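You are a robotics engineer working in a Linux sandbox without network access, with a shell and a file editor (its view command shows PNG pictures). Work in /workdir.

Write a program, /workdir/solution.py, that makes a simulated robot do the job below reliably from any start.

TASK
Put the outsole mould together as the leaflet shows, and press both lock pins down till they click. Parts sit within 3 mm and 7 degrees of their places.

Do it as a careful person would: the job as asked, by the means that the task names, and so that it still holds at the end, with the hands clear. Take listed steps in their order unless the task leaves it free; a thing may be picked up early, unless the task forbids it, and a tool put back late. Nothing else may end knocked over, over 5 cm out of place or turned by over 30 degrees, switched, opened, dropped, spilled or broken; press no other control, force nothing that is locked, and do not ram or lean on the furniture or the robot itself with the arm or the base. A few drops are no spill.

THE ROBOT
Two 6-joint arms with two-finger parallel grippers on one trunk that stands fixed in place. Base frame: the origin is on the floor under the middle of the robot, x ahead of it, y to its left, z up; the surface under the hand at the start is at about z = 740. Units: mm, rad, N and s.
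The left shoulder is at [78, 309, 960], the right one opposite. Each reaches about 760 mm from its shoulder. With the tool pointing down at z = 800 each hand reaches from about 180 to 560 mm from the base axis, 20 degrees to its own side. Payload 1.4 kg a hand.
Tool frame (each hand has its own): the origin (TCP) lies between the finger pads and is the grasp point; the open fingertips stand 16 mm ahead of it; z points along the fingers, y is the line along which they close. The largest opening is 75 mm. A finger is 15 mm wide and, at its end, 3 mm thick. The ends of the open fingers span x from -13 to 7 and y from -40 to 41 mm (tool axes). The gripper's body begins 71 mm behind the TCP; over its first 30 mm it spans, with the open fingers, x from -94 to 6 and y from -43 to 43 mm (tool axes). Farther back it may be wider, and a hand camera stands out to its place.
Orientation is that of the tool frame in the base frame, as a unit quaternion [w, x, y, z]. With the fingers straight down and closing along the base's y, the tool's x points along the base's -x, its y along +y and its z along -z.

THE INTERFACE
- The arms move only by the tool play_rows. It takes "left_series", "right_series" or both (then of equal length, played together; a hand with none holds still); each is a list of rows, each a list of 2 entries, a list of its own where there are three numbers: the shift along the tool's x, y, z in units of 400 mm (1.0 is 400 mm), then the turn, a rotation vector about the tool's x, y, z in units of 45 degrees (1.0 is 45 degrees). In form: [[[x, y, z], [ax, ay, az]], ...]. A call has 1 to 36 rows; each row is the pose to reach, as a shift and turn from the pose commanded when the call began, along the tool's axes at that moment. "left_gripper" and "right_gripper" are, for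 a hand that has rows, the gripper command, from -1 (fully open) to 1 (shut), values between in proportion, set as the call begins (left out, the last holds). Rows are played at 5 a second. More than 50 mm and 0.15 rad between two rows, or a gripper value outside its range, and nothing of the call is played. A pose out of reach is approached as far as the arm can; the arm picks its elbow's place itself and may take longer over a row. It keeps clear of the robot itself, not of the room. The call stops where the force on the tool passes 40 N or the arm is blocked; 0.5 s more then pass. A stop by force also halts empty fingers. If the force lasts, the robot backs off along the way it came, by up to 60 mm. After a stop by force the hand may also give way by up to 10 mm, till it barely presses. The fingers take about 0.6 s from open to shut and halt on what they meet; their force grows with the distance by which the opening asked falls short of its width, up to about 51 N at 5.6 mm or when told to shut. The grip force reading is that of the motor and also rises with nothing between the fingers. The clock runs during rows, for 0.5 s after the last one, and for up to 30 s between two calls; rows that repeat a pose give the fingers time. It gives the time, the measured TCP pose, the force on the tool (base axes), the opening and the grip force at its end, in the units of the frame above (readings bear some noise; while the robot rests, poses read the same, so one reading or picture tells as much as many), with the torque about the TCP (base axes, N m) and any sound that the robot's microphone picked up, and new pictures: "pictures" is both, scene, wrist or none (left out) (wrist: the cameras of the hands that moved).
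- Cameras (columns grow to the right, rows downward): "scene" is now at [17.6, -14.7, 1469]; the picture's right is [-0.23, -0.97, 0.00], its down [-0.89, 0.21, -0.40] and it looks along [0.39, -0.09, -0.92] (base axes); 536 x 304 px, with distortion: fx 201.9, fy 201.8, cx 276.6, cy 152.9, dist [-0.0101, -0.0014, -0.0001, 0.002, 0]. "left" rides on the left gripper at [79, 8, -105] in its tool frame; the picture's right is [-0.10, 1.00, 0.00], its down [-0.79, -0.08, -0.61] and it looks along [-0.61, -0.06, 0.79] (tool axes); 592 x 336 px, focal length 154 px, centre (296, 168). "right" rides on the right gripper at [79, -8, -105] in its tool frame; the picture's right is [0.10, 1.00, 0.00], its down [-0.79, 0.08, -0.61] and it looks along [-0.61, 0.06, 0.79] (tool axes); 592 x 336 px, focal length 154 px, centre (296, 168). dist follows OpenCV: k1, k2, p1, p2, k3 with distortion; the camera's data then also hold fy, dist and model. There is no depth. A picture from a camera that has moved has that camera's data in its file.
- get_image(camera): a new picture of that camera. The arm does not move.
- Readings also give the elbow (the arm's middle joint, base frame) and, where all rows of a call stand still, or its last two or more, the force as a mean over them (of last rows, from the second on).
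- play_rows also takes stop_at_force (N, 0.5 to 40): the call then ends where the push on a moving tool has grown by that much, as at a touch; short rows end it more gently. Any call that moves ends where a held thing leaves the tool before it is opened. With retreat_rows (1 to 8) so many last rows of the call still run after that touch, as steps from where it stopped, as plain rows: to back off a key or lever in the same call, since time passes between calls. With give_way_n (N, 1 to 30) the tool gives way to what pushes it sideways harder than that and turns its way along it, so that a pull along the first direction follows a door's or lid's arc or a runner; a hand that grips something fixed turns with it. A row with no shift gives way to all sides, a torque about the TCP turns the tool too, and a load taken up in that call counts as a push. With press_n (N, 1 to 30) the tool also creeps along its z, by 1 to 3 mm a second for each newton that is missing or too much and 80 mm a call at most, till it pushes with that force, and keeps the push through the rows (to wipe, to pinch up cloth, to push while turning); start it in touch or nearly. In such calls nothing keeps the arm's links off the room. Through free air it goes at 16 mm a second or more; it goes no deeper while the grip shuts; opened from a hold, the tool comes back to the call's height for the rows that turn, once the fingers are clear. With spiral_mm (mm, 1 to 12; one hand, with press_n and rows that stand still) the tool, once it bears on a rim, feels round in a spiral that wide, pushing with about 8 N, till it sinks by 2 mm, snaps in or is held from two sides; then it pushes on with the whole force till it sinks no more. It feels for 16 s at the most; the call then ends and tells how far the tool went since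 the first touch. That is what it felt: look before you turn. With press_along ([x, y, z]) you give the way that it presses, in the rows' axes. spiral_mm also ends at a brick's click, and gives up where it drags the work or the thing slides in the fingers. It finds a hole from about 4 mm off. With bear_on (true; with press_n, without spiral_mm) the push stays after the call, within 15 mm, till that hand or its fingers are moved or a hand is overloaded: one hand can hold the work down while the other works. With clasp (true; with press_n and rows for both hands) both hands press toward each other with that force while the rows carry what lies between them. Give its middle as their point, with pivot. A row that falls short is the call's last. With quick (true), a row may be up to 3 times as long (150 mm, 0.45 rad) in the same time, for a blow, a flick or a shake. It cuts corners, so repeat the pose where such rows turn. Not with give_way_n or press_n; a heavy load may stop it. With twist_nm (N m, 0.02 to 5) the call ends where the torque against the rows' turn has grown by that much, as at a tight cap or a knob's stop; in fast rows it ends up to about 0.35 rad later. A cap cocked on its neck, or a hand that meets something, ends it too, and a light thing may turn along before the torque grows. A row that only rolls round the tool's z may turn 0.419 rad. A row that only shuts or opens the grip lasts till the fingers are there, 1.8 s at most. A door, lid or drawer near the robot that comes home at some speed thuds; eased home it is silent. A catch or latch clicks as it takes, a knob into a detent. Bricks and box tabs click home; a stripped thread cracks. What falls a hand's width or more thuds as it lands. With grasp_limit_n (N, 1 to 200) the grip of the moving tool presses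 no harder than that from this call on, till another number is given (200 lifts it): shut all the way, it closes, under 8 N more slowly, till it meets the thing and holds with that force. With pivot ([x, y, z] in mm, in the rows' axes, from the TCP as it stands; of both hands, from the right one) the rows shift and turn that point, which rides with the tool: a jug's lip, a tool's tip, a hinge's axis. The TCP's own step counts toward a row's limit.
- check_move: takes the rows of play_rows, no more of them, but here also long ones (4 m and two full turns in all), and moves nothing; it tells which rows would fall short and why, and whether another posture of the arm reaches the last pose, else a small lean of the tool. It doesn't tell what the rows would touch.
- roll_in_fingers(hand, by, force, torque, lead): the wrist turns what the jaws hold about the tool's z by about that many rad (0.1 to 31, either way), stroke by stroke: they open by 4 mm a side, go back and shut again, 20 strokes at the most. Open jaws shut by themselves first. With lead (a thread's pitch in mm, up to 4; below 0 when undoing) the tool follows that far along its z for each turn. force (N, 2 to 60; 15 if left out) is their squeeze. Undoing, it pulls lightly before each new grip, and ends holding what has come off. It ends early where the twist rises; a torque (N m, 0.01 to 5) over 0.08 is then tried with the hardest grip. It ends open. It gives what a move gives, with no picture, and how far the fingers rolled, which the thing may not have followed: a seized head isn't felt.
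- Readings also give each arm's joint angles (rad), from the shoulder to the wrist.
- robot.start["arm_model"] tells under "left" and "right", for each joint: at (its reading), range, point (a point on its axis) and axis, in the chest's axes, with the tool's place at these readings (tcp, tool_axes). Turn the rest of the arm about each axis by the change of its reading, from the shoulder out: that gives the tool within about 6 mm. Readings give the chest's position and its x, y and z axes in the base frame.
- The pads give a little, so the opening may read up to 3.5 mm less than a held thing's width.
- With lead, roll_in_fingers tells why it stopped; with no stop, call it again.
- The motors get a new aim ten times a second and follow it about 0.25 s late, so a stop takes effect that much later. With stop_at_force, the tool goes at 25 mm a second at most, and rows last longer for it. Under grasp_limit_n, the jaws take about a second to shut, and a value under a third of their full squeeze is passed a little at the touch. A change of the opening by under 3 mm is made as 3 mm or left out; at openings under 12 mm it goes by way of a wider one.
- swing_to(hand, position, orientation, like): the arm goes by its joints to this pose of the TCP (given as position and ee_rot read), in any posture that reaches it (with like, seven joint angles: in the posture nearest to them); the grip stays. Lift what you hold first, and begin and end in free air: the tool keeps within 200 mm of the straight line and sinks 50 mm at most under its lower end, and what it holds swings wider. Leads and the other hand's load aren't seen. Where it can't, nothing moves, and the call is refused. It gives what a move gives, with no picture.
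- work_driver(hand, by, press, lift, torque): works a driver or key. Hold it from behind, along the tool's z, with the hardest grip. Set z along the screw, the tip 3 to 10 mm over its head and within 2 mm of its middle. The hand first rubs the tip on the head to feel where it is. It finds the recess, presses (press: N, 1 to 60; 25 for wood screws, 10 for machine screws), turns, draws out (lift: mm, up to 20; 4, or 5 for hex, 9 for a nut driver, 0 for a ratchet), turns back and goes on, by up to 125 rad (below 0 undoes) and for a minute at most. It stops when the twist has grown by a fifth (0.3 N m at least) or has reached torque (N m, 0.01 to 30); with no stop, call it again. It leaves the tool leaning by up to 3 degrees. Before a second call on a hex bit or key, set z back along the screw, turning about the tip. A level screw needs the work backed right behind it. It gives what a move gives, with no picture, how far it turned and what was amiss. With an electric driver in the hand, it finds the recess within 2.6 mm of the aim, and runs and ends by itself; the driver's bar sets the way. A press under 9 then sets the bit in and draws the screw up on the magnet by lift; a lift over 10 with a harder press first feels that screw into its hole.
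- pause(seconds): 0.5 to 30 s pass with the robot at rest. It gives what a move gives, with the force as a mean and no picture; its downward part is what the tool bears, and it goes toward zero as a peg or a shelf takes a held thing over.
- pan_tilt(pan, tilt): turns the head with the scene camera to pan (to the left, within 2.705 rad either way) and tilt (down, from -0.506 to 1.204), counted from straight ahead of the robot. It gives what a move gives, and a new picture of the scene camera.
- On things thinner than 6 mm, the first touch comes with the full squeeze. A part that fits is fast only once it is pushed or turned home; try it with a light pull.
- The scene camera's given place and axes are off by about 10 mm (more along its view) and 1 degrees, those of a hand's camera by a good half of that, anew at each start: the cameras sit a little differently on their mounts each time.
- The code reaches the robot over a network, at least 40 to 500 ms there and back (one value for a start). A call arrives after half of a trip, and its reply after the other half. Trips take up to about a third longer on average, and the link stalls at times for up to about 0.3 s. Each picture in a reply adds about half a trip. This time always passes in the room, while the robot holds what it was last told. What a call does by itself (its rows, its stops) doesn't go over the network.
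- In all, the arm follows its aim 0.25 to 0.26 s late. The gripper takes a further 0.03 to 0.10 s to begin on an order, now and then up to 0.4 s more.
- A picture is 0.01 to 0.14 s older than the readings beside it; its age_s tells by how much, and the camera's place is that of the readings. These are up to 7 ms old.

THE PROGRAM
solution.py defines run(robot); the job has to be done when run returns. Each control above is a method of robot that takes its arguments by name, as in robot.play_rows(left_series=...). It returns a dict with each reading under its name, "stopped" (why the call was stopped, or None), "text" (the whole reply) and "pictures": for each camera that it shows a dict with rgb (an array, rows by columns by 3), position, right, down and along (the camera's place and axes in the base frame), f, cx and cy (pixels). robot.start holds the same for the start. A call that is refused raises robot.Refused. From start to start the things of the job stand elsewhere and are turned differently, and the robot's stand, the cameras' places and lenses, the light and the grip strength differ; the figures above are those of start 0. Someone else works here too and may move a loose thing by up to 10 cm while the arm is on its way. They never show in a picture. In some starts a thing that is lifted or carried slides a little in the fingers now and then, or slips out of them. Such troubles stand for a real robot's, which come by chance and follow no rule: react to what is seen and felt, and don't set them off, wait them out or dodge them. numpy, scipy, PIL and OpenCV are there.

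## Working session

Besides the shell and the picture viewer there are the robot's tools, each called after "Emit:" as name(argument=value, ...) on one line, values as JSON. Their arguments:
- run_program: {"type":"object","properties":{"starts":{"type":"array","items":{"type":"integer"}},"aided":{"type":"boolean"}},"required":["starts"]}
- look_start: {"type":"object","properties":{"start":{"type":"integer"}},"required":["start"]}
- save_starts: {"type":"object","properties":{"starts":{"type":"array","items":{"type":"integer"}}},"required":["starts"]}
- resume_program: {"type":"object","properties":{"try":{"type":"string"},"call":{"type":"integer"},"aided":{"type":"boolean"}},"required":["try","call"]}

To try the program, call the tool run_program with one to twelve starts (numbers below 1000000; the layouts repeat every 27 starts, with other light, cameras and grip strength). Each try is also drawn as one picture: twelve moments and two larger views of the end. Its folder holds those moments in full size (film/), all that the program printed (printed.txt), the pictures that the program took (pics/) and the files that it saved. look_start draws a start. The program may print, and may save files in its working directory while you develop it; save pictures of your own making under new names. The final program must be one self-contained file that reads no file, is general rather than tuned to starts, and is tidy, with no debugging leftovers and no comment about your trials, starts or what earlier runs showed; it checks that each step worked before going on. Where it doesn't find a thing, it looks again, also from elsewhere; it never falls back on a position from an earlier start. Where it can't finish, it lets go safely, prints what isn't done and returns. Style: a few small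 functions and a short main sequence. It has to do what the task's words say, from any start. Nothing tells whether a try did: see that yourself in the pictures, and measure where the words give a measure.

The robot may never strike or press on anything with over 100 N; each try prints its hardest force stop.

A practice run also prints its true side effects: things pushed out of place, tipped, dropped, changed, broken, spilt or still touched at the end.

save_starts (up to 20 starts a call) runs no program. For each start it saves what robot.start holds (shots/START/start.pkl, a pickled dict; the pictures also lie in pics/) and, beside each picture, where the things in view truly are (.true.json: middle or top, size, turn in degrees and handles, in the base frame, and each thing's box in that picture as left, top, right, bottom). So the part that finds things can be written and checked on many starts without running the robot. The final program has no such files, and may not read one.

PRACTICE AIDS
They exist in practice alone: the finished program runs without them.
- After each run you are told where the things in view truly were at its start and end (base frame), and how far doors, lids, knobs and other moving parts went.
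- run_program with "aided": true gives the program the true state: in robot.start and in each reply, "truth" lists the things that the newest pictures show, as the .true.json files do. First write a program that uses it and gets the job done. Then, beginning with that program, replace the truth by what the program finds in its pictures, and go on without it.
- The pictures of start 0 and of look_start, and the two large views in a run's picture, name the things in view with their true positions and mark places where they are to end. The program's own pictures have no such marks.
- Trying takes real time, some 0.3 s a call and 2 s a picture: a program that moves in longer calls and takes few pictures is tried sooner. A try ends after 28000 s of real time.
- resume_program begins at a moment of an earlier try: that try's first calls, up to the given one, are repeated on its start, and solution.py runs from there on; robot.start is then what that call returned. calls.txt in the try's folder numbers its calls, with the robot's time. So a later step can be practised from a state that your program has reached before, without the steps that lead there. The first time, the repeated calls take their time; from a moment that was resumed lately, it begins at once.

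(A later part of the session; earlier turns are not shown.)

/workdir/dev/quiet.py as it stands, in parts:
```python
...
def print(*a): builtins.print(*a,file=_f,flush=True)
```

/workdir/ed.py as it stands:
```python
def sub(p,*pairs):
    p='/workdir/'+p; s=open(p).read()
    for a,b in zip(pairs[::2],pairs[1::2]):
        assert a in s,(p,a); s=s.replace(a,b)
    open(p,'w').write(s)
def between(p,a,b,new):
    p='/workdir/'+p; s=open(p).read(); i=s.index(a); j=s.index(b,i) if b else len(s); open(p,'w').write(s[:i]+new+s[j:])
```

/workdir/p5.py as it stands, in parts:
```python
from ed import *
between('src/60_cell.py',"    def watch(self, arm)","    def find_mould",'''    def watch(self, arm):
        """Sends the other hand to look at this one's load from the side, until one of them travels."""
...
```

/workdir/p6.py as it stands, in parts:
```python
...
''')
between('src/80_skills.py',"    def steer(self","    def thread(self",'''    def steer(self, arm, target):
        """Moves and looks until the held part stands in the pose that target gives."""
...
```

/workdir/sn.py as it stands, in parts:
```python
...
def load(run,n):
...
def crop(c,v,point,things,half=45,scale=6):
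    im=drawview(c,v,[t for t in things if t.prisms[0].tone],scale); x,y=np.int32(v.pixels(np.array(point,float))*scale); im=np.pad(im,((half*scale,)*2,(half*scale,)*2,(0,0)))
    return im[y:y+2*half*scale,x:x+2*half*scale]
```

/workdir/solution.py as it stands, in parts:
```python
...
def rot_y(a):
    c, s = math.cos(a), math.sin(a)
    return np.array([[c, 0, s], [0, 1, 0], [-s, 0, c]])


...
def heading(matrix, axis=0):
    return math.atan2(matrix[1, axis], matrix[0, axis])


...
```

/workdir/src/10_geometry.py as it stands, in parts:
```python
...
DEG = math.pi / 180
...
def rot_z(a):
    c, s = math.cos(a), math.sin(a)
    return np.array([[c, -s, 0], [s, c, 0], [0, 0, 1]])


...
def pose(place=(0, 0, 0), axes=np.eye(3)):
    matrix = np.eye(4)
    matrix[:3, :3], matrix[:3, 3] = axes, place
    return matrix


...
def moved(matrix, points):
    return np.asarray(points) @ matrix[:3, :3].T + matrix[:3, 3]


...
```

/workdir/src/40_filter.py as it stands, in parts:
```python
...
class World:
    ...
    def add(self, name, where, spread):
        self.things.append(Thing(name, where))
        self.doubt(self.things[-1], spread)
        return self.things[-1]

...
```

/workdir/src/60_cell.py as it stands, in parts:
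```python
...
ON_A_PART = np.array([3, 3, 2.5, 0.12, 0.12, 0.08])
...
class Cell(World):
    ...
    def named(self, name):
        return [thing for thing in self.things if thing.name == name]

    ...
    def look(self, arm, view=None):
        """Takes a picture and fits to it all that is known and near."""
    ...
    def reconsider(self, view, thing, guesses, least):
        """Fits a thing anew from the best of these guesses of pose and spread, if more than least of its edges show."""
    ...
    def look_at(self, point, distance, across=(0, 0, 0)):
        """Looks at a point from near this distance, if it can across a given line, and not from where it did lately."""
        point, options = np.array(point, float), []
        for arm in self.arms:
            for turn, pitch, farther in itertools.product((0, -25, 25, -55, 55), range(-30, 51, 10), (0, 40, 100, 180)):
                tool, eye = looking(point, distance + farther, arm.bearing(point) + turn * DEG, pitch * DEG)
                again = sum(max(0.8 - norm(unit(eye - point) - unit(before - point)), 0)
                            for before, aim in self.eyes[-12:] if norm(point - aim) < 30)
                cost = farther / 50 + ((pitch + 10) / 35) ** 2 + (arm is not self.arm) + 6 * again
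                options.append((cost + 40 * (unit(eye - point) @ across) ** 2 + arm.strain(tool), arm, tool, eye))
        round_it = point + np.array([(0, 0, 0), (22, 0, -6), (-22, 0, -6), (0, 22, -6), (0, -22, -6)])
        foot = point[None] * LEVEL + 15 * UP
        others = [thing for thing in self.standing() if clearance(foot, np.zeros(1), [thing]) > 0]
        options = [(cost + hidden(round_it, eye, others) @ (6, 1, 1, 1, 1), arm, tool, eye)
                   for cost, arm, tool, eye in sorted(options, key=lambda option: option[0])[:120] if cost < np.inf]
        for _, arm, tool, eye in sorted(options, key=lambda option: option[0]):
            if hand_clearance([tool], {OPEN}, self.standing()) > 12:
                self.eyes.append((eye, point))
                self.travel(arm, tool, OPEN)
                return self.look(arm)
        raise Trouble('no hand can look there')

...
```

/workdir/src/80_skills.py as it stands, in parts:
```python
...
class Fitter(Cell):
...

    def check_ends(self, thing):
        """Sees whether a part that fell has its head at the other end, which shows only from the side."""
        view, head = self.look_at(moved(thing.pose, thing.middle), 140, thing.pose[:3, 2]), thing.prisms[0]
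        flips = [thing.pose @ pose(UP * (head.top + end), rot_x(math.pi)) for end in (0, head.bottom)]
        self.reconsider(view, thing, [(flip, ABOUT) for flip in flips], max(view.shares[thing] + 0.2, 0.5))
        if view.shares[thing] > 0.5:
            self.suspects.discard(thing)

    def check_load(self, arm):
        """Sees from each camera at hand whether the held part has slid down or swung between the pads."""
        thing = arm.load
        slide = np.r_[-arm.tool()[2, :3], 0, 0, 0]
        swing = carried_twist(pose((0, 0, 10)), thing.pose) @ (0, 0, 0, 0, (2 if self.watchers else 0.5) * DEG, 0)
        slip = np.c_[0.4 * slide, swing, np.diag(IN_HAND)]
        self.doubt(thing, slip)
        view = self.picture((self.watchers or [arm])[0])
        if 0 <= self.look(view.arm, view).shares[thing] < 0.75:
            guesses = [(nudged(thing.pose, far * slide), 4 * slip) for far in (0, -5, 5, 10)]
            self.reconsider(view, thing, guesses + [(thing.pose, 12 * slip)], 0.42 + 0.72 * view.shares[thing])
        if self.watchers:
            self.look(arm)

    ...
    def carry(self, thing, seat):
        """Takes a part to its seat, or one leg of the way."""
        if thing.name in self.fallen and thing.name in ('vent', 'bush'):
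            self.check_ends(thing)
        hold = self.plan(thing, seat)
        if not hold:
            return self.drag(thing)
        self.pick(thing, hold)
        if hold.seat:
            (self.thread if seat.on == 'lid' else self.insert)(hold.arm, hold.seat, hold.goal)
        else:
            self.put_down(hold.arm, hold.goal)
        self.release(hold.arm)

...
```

View /workdir/v/c.png

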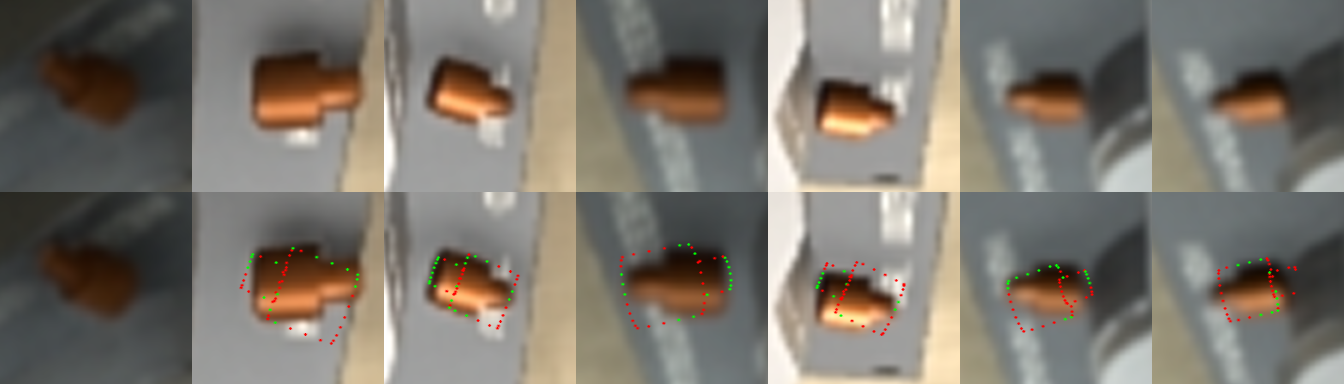

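```bash
cd /workdir; cat > e.py <<'E'
from ed import *
between('src/80_skills.py','    def check_ends(','    def check_load(','''    def check_ends(self, thing):
        """Fits a part that fell over anew in every heading, from the side, where it shows which end is its head."""
        middle = moved(thing.pose, thing.middle)
        view = self.look_at(middle, 140, thing.pose[:3, 2])
        turned = [pose(middle, rot_z(turn)) @ pose(-middle) @ thing.pose for turn in np.arange(0, 360, 15) * DEG]
        self.reconsider(view, thing, [(where, ON_A_PART) for where in turned], max(view.shares[thing] + 0.15, 0.5))
        if view.shares[thing] > 0.5:
            self.suspects.discard(thing)

''')
sub('src/80_skills.py','''        if thing.name in self.fallen and thing.name in ('vent', 'bush'):
''','''        if thing.name in ('vent', 'bush') and abs(thing.pose[2, 2]) < 0.5:
''')
E
python3 e.py; cat > t_e3.py <<'E'
from sn import *
for run,ns in eval(sys.argv[1]):
  for n in ns:
    c,a,v=load(run,n); t=[t for t in c.named('vent') if abs(t.pose[2,2])<.5 and not t.holder][0]; p0=t.pose.copy(); R=[]
    def la(*x): c.look(a,v); R.append(v.shares[t]); return v
    c.look_at=la; t0=time.time(); c.check_ends(t)
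    print(run,n,np.round(moved(p0,t.middle),1),np.round(p0[:3,2],2),'%.2f'%R[0],'->',np.round(moved(t.pose,t.middle),1),np.round(t.pose[:3,2],2),'%.2f'%v.shares[t],'%.1fs'%(time.time()-t0),flush=True)
E
timeout 100 python3 t_e3.py "[('091_start31',(25,45,66,93,111,137,232,263,284,322,352,378))]" > v/m1.txt 2>&1 &
timeout 100 python3 t_e3.py "[('083_start39',(923,1133,1143)),('084_start56',(953,977,1207,1213)),('083_start34',(891,965,987,1035))]"; wait; cat v/m1.txt
```

```text
083_start39 923 [  -2.8 -111.7    7.6] [ 1. -0.  0.] 0.31 -> [  -2.3 -112.6    8. ] [-0.99  0.14  0.02] 0.72 6.0s
083_start39 1133 [  -0.3 -112.2    7.9] [ 1.   -0.02 -0.03] 0.44 -> [   4.5 -113.6    9.7] [-1.    0.01 -0.04] 0.84 6.7s
083_start39 1143 [   5.7 -114.2    6.5] [-1.    0.09  0.  ] 0.58 -> [   5.7 -114.6    6.6] [-1.    0.08  0.  ] 0.58 6.1s
084_start56 953 [-218.8    2.8    6.5] [ 0.87 -0.49 -0.  ] 0.97 -> [-218.8    3.     6.5] [ 0.86 -0.51 -0.  ] 0.97 5.0s
084_start56 977 [ 138.9 -208.7    5.6] [-0.51  0.86  0.01] 0.66 -> [ 139.1 -209.3    4.9] [-0.51  0.86  0.  ] 0.66 5.5s
084_start56 1207 [ 67.3 -95.7   6.5] [-0.99  0.17  0.  ] 0.34 -> [ 63.6 -95.4   9.5] [ 0.99 -0.09  0.1 ] 0.92 5.6s
084_start56 1213 [ 64.  -95.1   8.5] [ 0.98 -0.19  0.01] 0.54 -> [ 63.1 -95.3   7.6] [ 0.98 -0.19  0.01] 0.54 6.8s
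083_start34 891 [  72.2 -203.5    7.1] [-1.    0.    0.03] 0.79 -> [  72.5 -203.7    7. ] [-1.    0.01  0.02] 0.79 5.3s
083_start34 965 [159.7  -8.5   6.5] [-0.72  0.69  0.  ] 0.63 -> [160.   -6.1   9.2] [ 0.05 -1.    0.07] 0.78 6.4s
083_start34 987 [161.3  -5.7   6.5] [-0.74  0.68  0.  ] 0.52 -> [161.4  -5.9   6.5] [-0.74  0.67 -0.  ] 0.52 6.9s
083_start34 1035 [-137.4 -112.3    6.4] [-0.5   0.87  0.01] 0.82 -> [-137.  -112.7    6.7] [-0.49  0.87  0.01] 0.82 5.2s
091_start31 25 [-57.  -47.5  35.9] [-0.2  -0.96  0.2 ] 0.31 -> [-55.3 -50.8  35.2] [0.17 0.94 0.31] 0.75 5.3s
091_start31 45 [-56.3 -48.2  35.4] [-0.22 -0.95  0.21] 0.39 -> [-57.  -45.4  33.4] [0.28 0.96 0.06] 0.80 5.6s
091_start31 66 [-55.1 -44.5  36.6] [-0.24 -0.95  0.18] 0.39 -> [-54.8 -44.   35.4] [-0.79  0.47  0.4 ] 0.77 6.3s
091_start31 93 [-54.7 -43.8  34.7] [-0.21 -0.93  0.3 ] 0.23 -> [-56.6 -44.1  35.4] [0.82 0.51 0.28] 0.61 6.1s
091_start31 111 [-63.5 -36.   35.9] [ 0.19 -0.97  0.12] 0.33 -> [-65.8 -37.8  37.2] [-0.8   0.53  0.28] 0.79 6.9s
091_start31 137 [-63.  -37.3  35.4] [ 0.09 -0.99  0.09] 0.19 -> [-61.5 -34.4  34.1] [-0.9  -0.35  0.27] 0.92 6.3s
091_start31 232 [47.4 54.7 35. ] [0.97 0.13 0.23] -1.00 -> [47.5 54.7 35. ] [0.97 0.13 0.23] -1.00 7.0s
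091_start31 263 [59.5 56.7 34.3] [0.98 0.15 0.12] 0.56 -> [63.7 58.3 36.9] [-0.55 -0.84  0.03] 0.90 6.6s
091_start31 284 [62.8 56.4 35.6] [0.97 0.21 0.15] -1.00 -> [62.8 56.4 35.6] [0.97 0.21 0.15] -1.00 6.9s
091_start31 322 [  71.6 -163.1    0.3] [-0.5   0.87 -0.03] 0.32 -> [  73.2 -162.6    6.7] [ 0.35 -0.93  0.07] 0.75 6.8s
091_start31 352 [ -67.1 -209.4    4.9] [-0.    1.   -0.02] 0.41 -> [ -67.5 -207.8    5. ] [-0.01 -1.    0.  ] 0.81 4.7s
091_start31 378 [ 206.5 -110.9    6.9] [1.   0.01 0.02] 0.77 -> [ 206.2 -110.9    6.9] [1.   0.01 0.02] 0.77 1.5s
```

```bash
cd /workdir; cat > e.py <<'E'
from ed import *
between('src/80_skills.py','    def check_ends(','    def check_load(','''    def check_ends(self, thing):
        """Fits a lying part anew, either way round, from the side, where it shows which end is its head."""
        middle = moved(thing.pose, thing.middle)
        view = self.look_at(middle, 140, thing.pose[:3, 2])
        turns = np.add.outer((0, 180), (-25, 0, 25)).ravel() * DEG
        guesses = [(pose(middle, rot_z(turn)) @ pose(-middle) @ thing.pose, ON_A_PART) for turn in turns]
        self.reconsider(view, thing, guesses, max(view.shares[thing] + 0.15, 0.5))
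        if view.shares[thing] > 0.5:
            self.suspects.discard(thing)

''')
sub('src/60_cell.py','cost + 40 * (unit','cost + 15 * (unit')
E
python3 e.py; cat > t_e3.py <<'E'
from sn import *
ims=[]
for run,ns in eval(sys.argv[1]):
  for n in ns:
    c,a,v=load(run,n); t=[t for t in c.named('vent') if abs(t.pose[2,2])<.5 and not t.holder][0]; p0=t.pose.copy(); R=[]
    def la(*x): c.look(a,v); R.append(v.shares[t]); return v
    c.look_at=la; t0=time.time(); c.check_ends(t)
    ims.append(crop(c,v,moved(t.pose,t.middle),[t],14,5))
    print(run,n,np.round(moved(p0,t.middle),1),np.round(p0[:3,2],2),'%.2f'%R[0],'->',np.round(moved(t.pose,t.middle),1),np.round(t.pose[:3,2],2),'%.2f'%v.shares[t],'%.1fs'%(time.time()-t0),flush=True)
cv2.imwrite(sys.argv[2],np.hstack(ims))
E
export OMP_NUM_THREADS=1 OPENBLAS_NUM_THREADS=1
timeout 100 python3 t_e3.py "[('091_start31',(25,45,66,93,111,137,232,263,284,322,352))]" v/a.png > v/m1.txt 2>&1 &
timeout 100 python3 t_e3.py "[('083_start39',(923,1133,1143)),('084_start56',(953,977,1207,1213)),('083_start34',(891,965,987,1035))]" v/b.png; wait; cat v/m1.txt; python3 -c "
import cv2,numpy as np
cv2.imwrite('v/c.png',np.vstack([cv2.imread('v/a.png'),cv2.imread('v/b.png')]))"
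```

```text
083_start39 923 [  -2.8 -111.7    7.6] [ 1. -0.  0.] 0.31 -> [  -2.5 -112.2    7.7] [-1.   -0.   -0.01] 0.68 1.1s
083_start39 1133 [  -0.3 -112.2    7.9] [ 1.   -0.02 -0.03] 0.44 -> [   4.5 -113.6    9.7] [-1.    0.01 -0.04] 0.84 1.1s
083_start39 1143 [   5.7 -114.2    6.5] [-1.    0.09  0.  ] 0.58 -> [   5.7 -114.6    6.6] [-1.    0.08  0.  ] 0.58 1.1s
084_start56 953 [-218.8    2.8    6.5] [ 0.87 -0.49 -0.  ] 0.97 -> [-218.8    3.     6.5] [ 0.86 -0.51 -0.  ] 0.97 0.7s
084_start56 977 [ 138.9 -208.7    5.6] [-0.51  0.86  0.01] 0.66 -> [ 139.1 -209.3    4.9] [-0.51  0.86  0.  ] 0.66 0.9s
084_start56 1207 [ 67.3 -95.7   6.5] [-0.99  0.17  0.  ] 0.34 -> [ 63.6 -95.1   9.7] [ 0.97 -0.18  0.15] 0.87 1.0s
084_start56 1213 [ 64.  -95.1   8.5] [ 0.98 -0.19  0.01] 0.54 -> [ 63.1 -95.3   7.6] [ 0.98 -0.19  0.01] 0.54 1.1s
083_start34 891 [  72.2 -203.5    7.1] [-1.    0.    0.03] 0.79 -> [  72.5 -203.7    7. ] [-1.    0.01  0.02] 0.79 0.7s
083_start34 965 [159.7  -8.5   6.5] [-0.72  0.69  0.  ] 0.63 -> [160.6  -8.6   6.6] [-0.71  0.7   0.  ] 0.63 1.2s
083_start34 987 [161.3  -5.7   6.5] [-0.74  0.68  0.  ] 0.52 -> [161.4  -5.9   6.5] [-0.74  0.67 -0.  ] 0.52 1.1s
083_start34 1035 [-137.4 -112.3    6.4] [-0.5   0.87  0.01] 0.82 -> [-137.  -112.7    6.7] [-0.49  0.87  0.01] 0.82 0.8s
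091_start31 25 [-57.  -47.5  35.9] [-0.2  -0.96  0.2 ] 0.31 -> [-55.3 -50.8  35.2] [0.17 0.94 0.31] 0.75 0.8s
091_start31 45 [-56.3 -48.2  35.4] [-0.22 -0.95  0.21] 0.39 -> [-57.  -45.4  33.4] [0.28 0.96 0.06] 0.80 0.8s
091_start31 66 [-55.1 -44.5  36.6] [-0.24 -0.95  0.18] 0.39 -> [-54.9 -44.7  34.7] [-0.2   0.95  0.25] 0.63 1.2s
091_start31 93 [-54.7 -43.8  34.7] [-0.21 -0.93  0.3 ] 0.23 -> [-55.3 -41.4  36.5] [0.26 0.94 0.22] 0.59 1.3s
091_start31 111 [-63.5 -36.   35.9] [ 0.19 -0.97  0.12] 0.33 -> [-66.5 -39.3  36.8] [-0.53  0.76  0.37] 0.77 1.2s
091_start31 137 [-63.  -37.3  35.4] [ 0.09 -0.99  0.09] 0.19 -> [-62.  -38.7  34. ] [-0.48  0.87  0.12] 0.64 1.2s
091_start31 232 [47.4 54.7 35. ] [0.97 0.13 0.23] -1.00 -> [47.5 54.7 35. ] [0.97 0.13 0.23] -1.00 1.1s
091_start31 263 [59.5 56.7 34.3] [0.98 0.15 0.12] 0.56 -> [63.5 58.5 36.5] [-0.71 -0.71 -0.03] 0.76 1.3s
091_start31 284 [62.8 56.4 35.6] [0.97 0.21 0.15] -1.00 -> [62.8 56.4 35.6] [0.97 0.21 0.15] -1.00 1.4s
091_start31 322 [  71.6 -163.1    0.3] [-0.5   0.87 -0.03] 0.32 -> [  72.6 -162.5    7. ] [ 0.18 -0.97  0.16] 0.71 1.1s
091_start31 352 [ -67.1 -209.4    4.9] [-0.    1.   -0.02] 0.41 -> [ -67.5 -207.8    5. ] [-0.01 -1.    0.  ] 0.81 0.7s
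```

View /workdir/v/c.png

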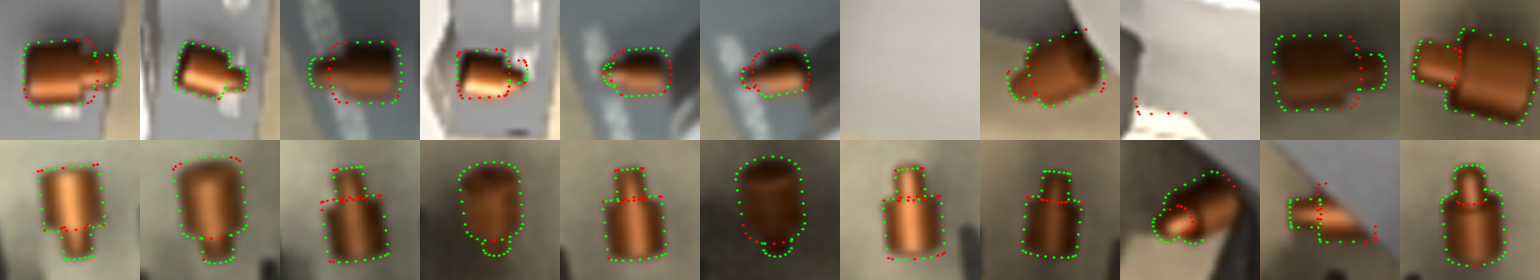

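```bash
cd /workdir; cat > e.py <<'E'
from ed import *
sub('src/80_skills.py','''        turns = np.add.outer((0, 180), (-25, 0, 25)).ravel() * DEG
        guesses = [(pose(middle, rot_z(turn)) @ pose(-middle) @ thing.pose, ON_A_PART) for turn in turns]
''','''        yaws = heading(thing.pose, 2) + np.add.outer((0, 180), (-25, 0, 25)).ravel() * DEG
        guesses = [(pose(middle, rot_z(yaw) @ rot_y(90 * DEG)) @ pose(-thing.middle), ON_A_PART) for yaw in yaws]
''')
E
python3 e.py; export OMP_NUM_THREADS=1 OPENBLAS_NUM_THREADS=1
timeout 100 python3 t_e3.py "[('091_start31',(25,45,66,93,111,137,263,322,352))]" v/a.png > v/m1.txt 2>&1 &
timeout 100 python3 t_e3.py "[('083_start39',(923,1133,1143)),('084_start56',(953,1207,1213)),('083_start34',(965,987))]" v/b.png; wait; cat v/m1.txt
cat src/*.py > solution.py; python3 -m py_compile solution.py; awk 'length>120' solution.py; grep -n "open(\|pickle\|dbg\|truth" solution.py; rm -rf src_bak13; cp -r src src_bak13; cp solution.py final_13.py
```

```text
083_start39 923 [  -2.8 -111.7    7.6] [ 1. -0.  0.] 0.31 -> [  -2.5 -112.3    7.4] [-1.   -0.01 -0.03] 0.70 1.5s
083_start39 1133 [  -0.3 -112.2    7.9] [ 1.   -0.02 -0.03] 0.44 -> [   4.8 -113.7    9.2] [-1.    0.02 -0.01] 0.85 1.5s
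083_start39 1143 [   5.7 -114.2    6.5] [-1.    0.09  0.  ] 0.58 -> [   5.7 -114.6    6.6] [-1.    0.08  0.  ] 0.58 1.5s
084_start56 953 [-218.8    2.8    6.5] [ 0.87 -0.49 -0.  ] 0.97 -> [-218.8    3.     6.5] [ 0.86 -0.51 -0.  ] 0.97 0.9s
084_start56 1207 [ 67.3 -95.7   6.5] [-0.99  0.17  0.  ] 0.34 -> [ 63.5 -95.1   9.5] [ 0.97 -0.18  0.15] 0.87 1.4s
084_start56 1213 [ 64.  -95.1   8.5] [ 0.98 -0.19  0.01] 0.54 -> [ 63.1 -95.3   7.6] [ 0.98 -0.19  0.01] 0.54 1.5s
083_start34 965 [159.7  -8.5   6.5] [-0.72  0.69  0.  ] 0.63 -> [160.6  -8.6   6.6] [-0.71  0.7   0.  ] 0.63 1.5s
083_start34 987 [161.3  -5.7   6.5] [-0.74  0.68  0.  ] 0.52 -> [161.4  -5.9   6.5] [-0.74  0.67 -0.  ] 0.52 1.4s
091_start31 25 [-57.  -47.5  35.9] [-0.2  -0.96  0.2 ] 0.31 -> [-55.9 -50.4  35.3] [0.11 0.99 0.11] 0.77 1.1s
091_start31 45 [-56.3 -48.2  35.4] [-0.22 -0.95  0.21] 0.39 -> [-55.6 -45.2  34.8] [ 0.26  0.97 -0.03] 0.77 1.1s
091_start31 66 [-55.1 -44.5  36.6] [-0.24 -0.95  0.18] 0.39 -> [-55.6 -44.5  35.1] [ 0.54  0.82 -0.18] 0.65 1.7s
091_start31 93 [-54.7 -43.8  34.7] [-0.21 -0.93  0.3 ] 0.23 -> [-54.9 -42.7  37. ] [0.64 0.76 0.14] 0.60 1.8s
091_start31 111 [-63.5 -36.   35.9] [ 0.19 -0.97  0.12] 0.33 -> [-64.4 -39.3  35.4] [-0.13  0.99  0.09] 0.62 1.6s
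091_start31 137 [-63.  -37.3  35.4] [ 0.09 -0.99  0.09] 0.19 -> [-63.2 -35.7  34.6] [ 0.54 -0.84  0.03] 0.57 1.6s
091_start31 263 [59.5 56.7 34.3] [0.98 0.15 0.12] 0.56 -> [63.3 56.1 36.6] [0.98 0.13 0.17] 0.56 1.7s
091_start31 322 [  71.6 -163.1    0.3] [-0.5   0.87 -0.03] 0.32 -> [  74.7 -161.3    5.4] [ 0.17 -0.97  0.18] 0.66 1.5s
091_start31 352 [ -67.1 -209.4    4.9] [-0.    1.   -0.02] 0.41 -> [ -67.6 -207.8    4.8] [-0.01 -1.   -0.  ] 0.81 0.8s
```

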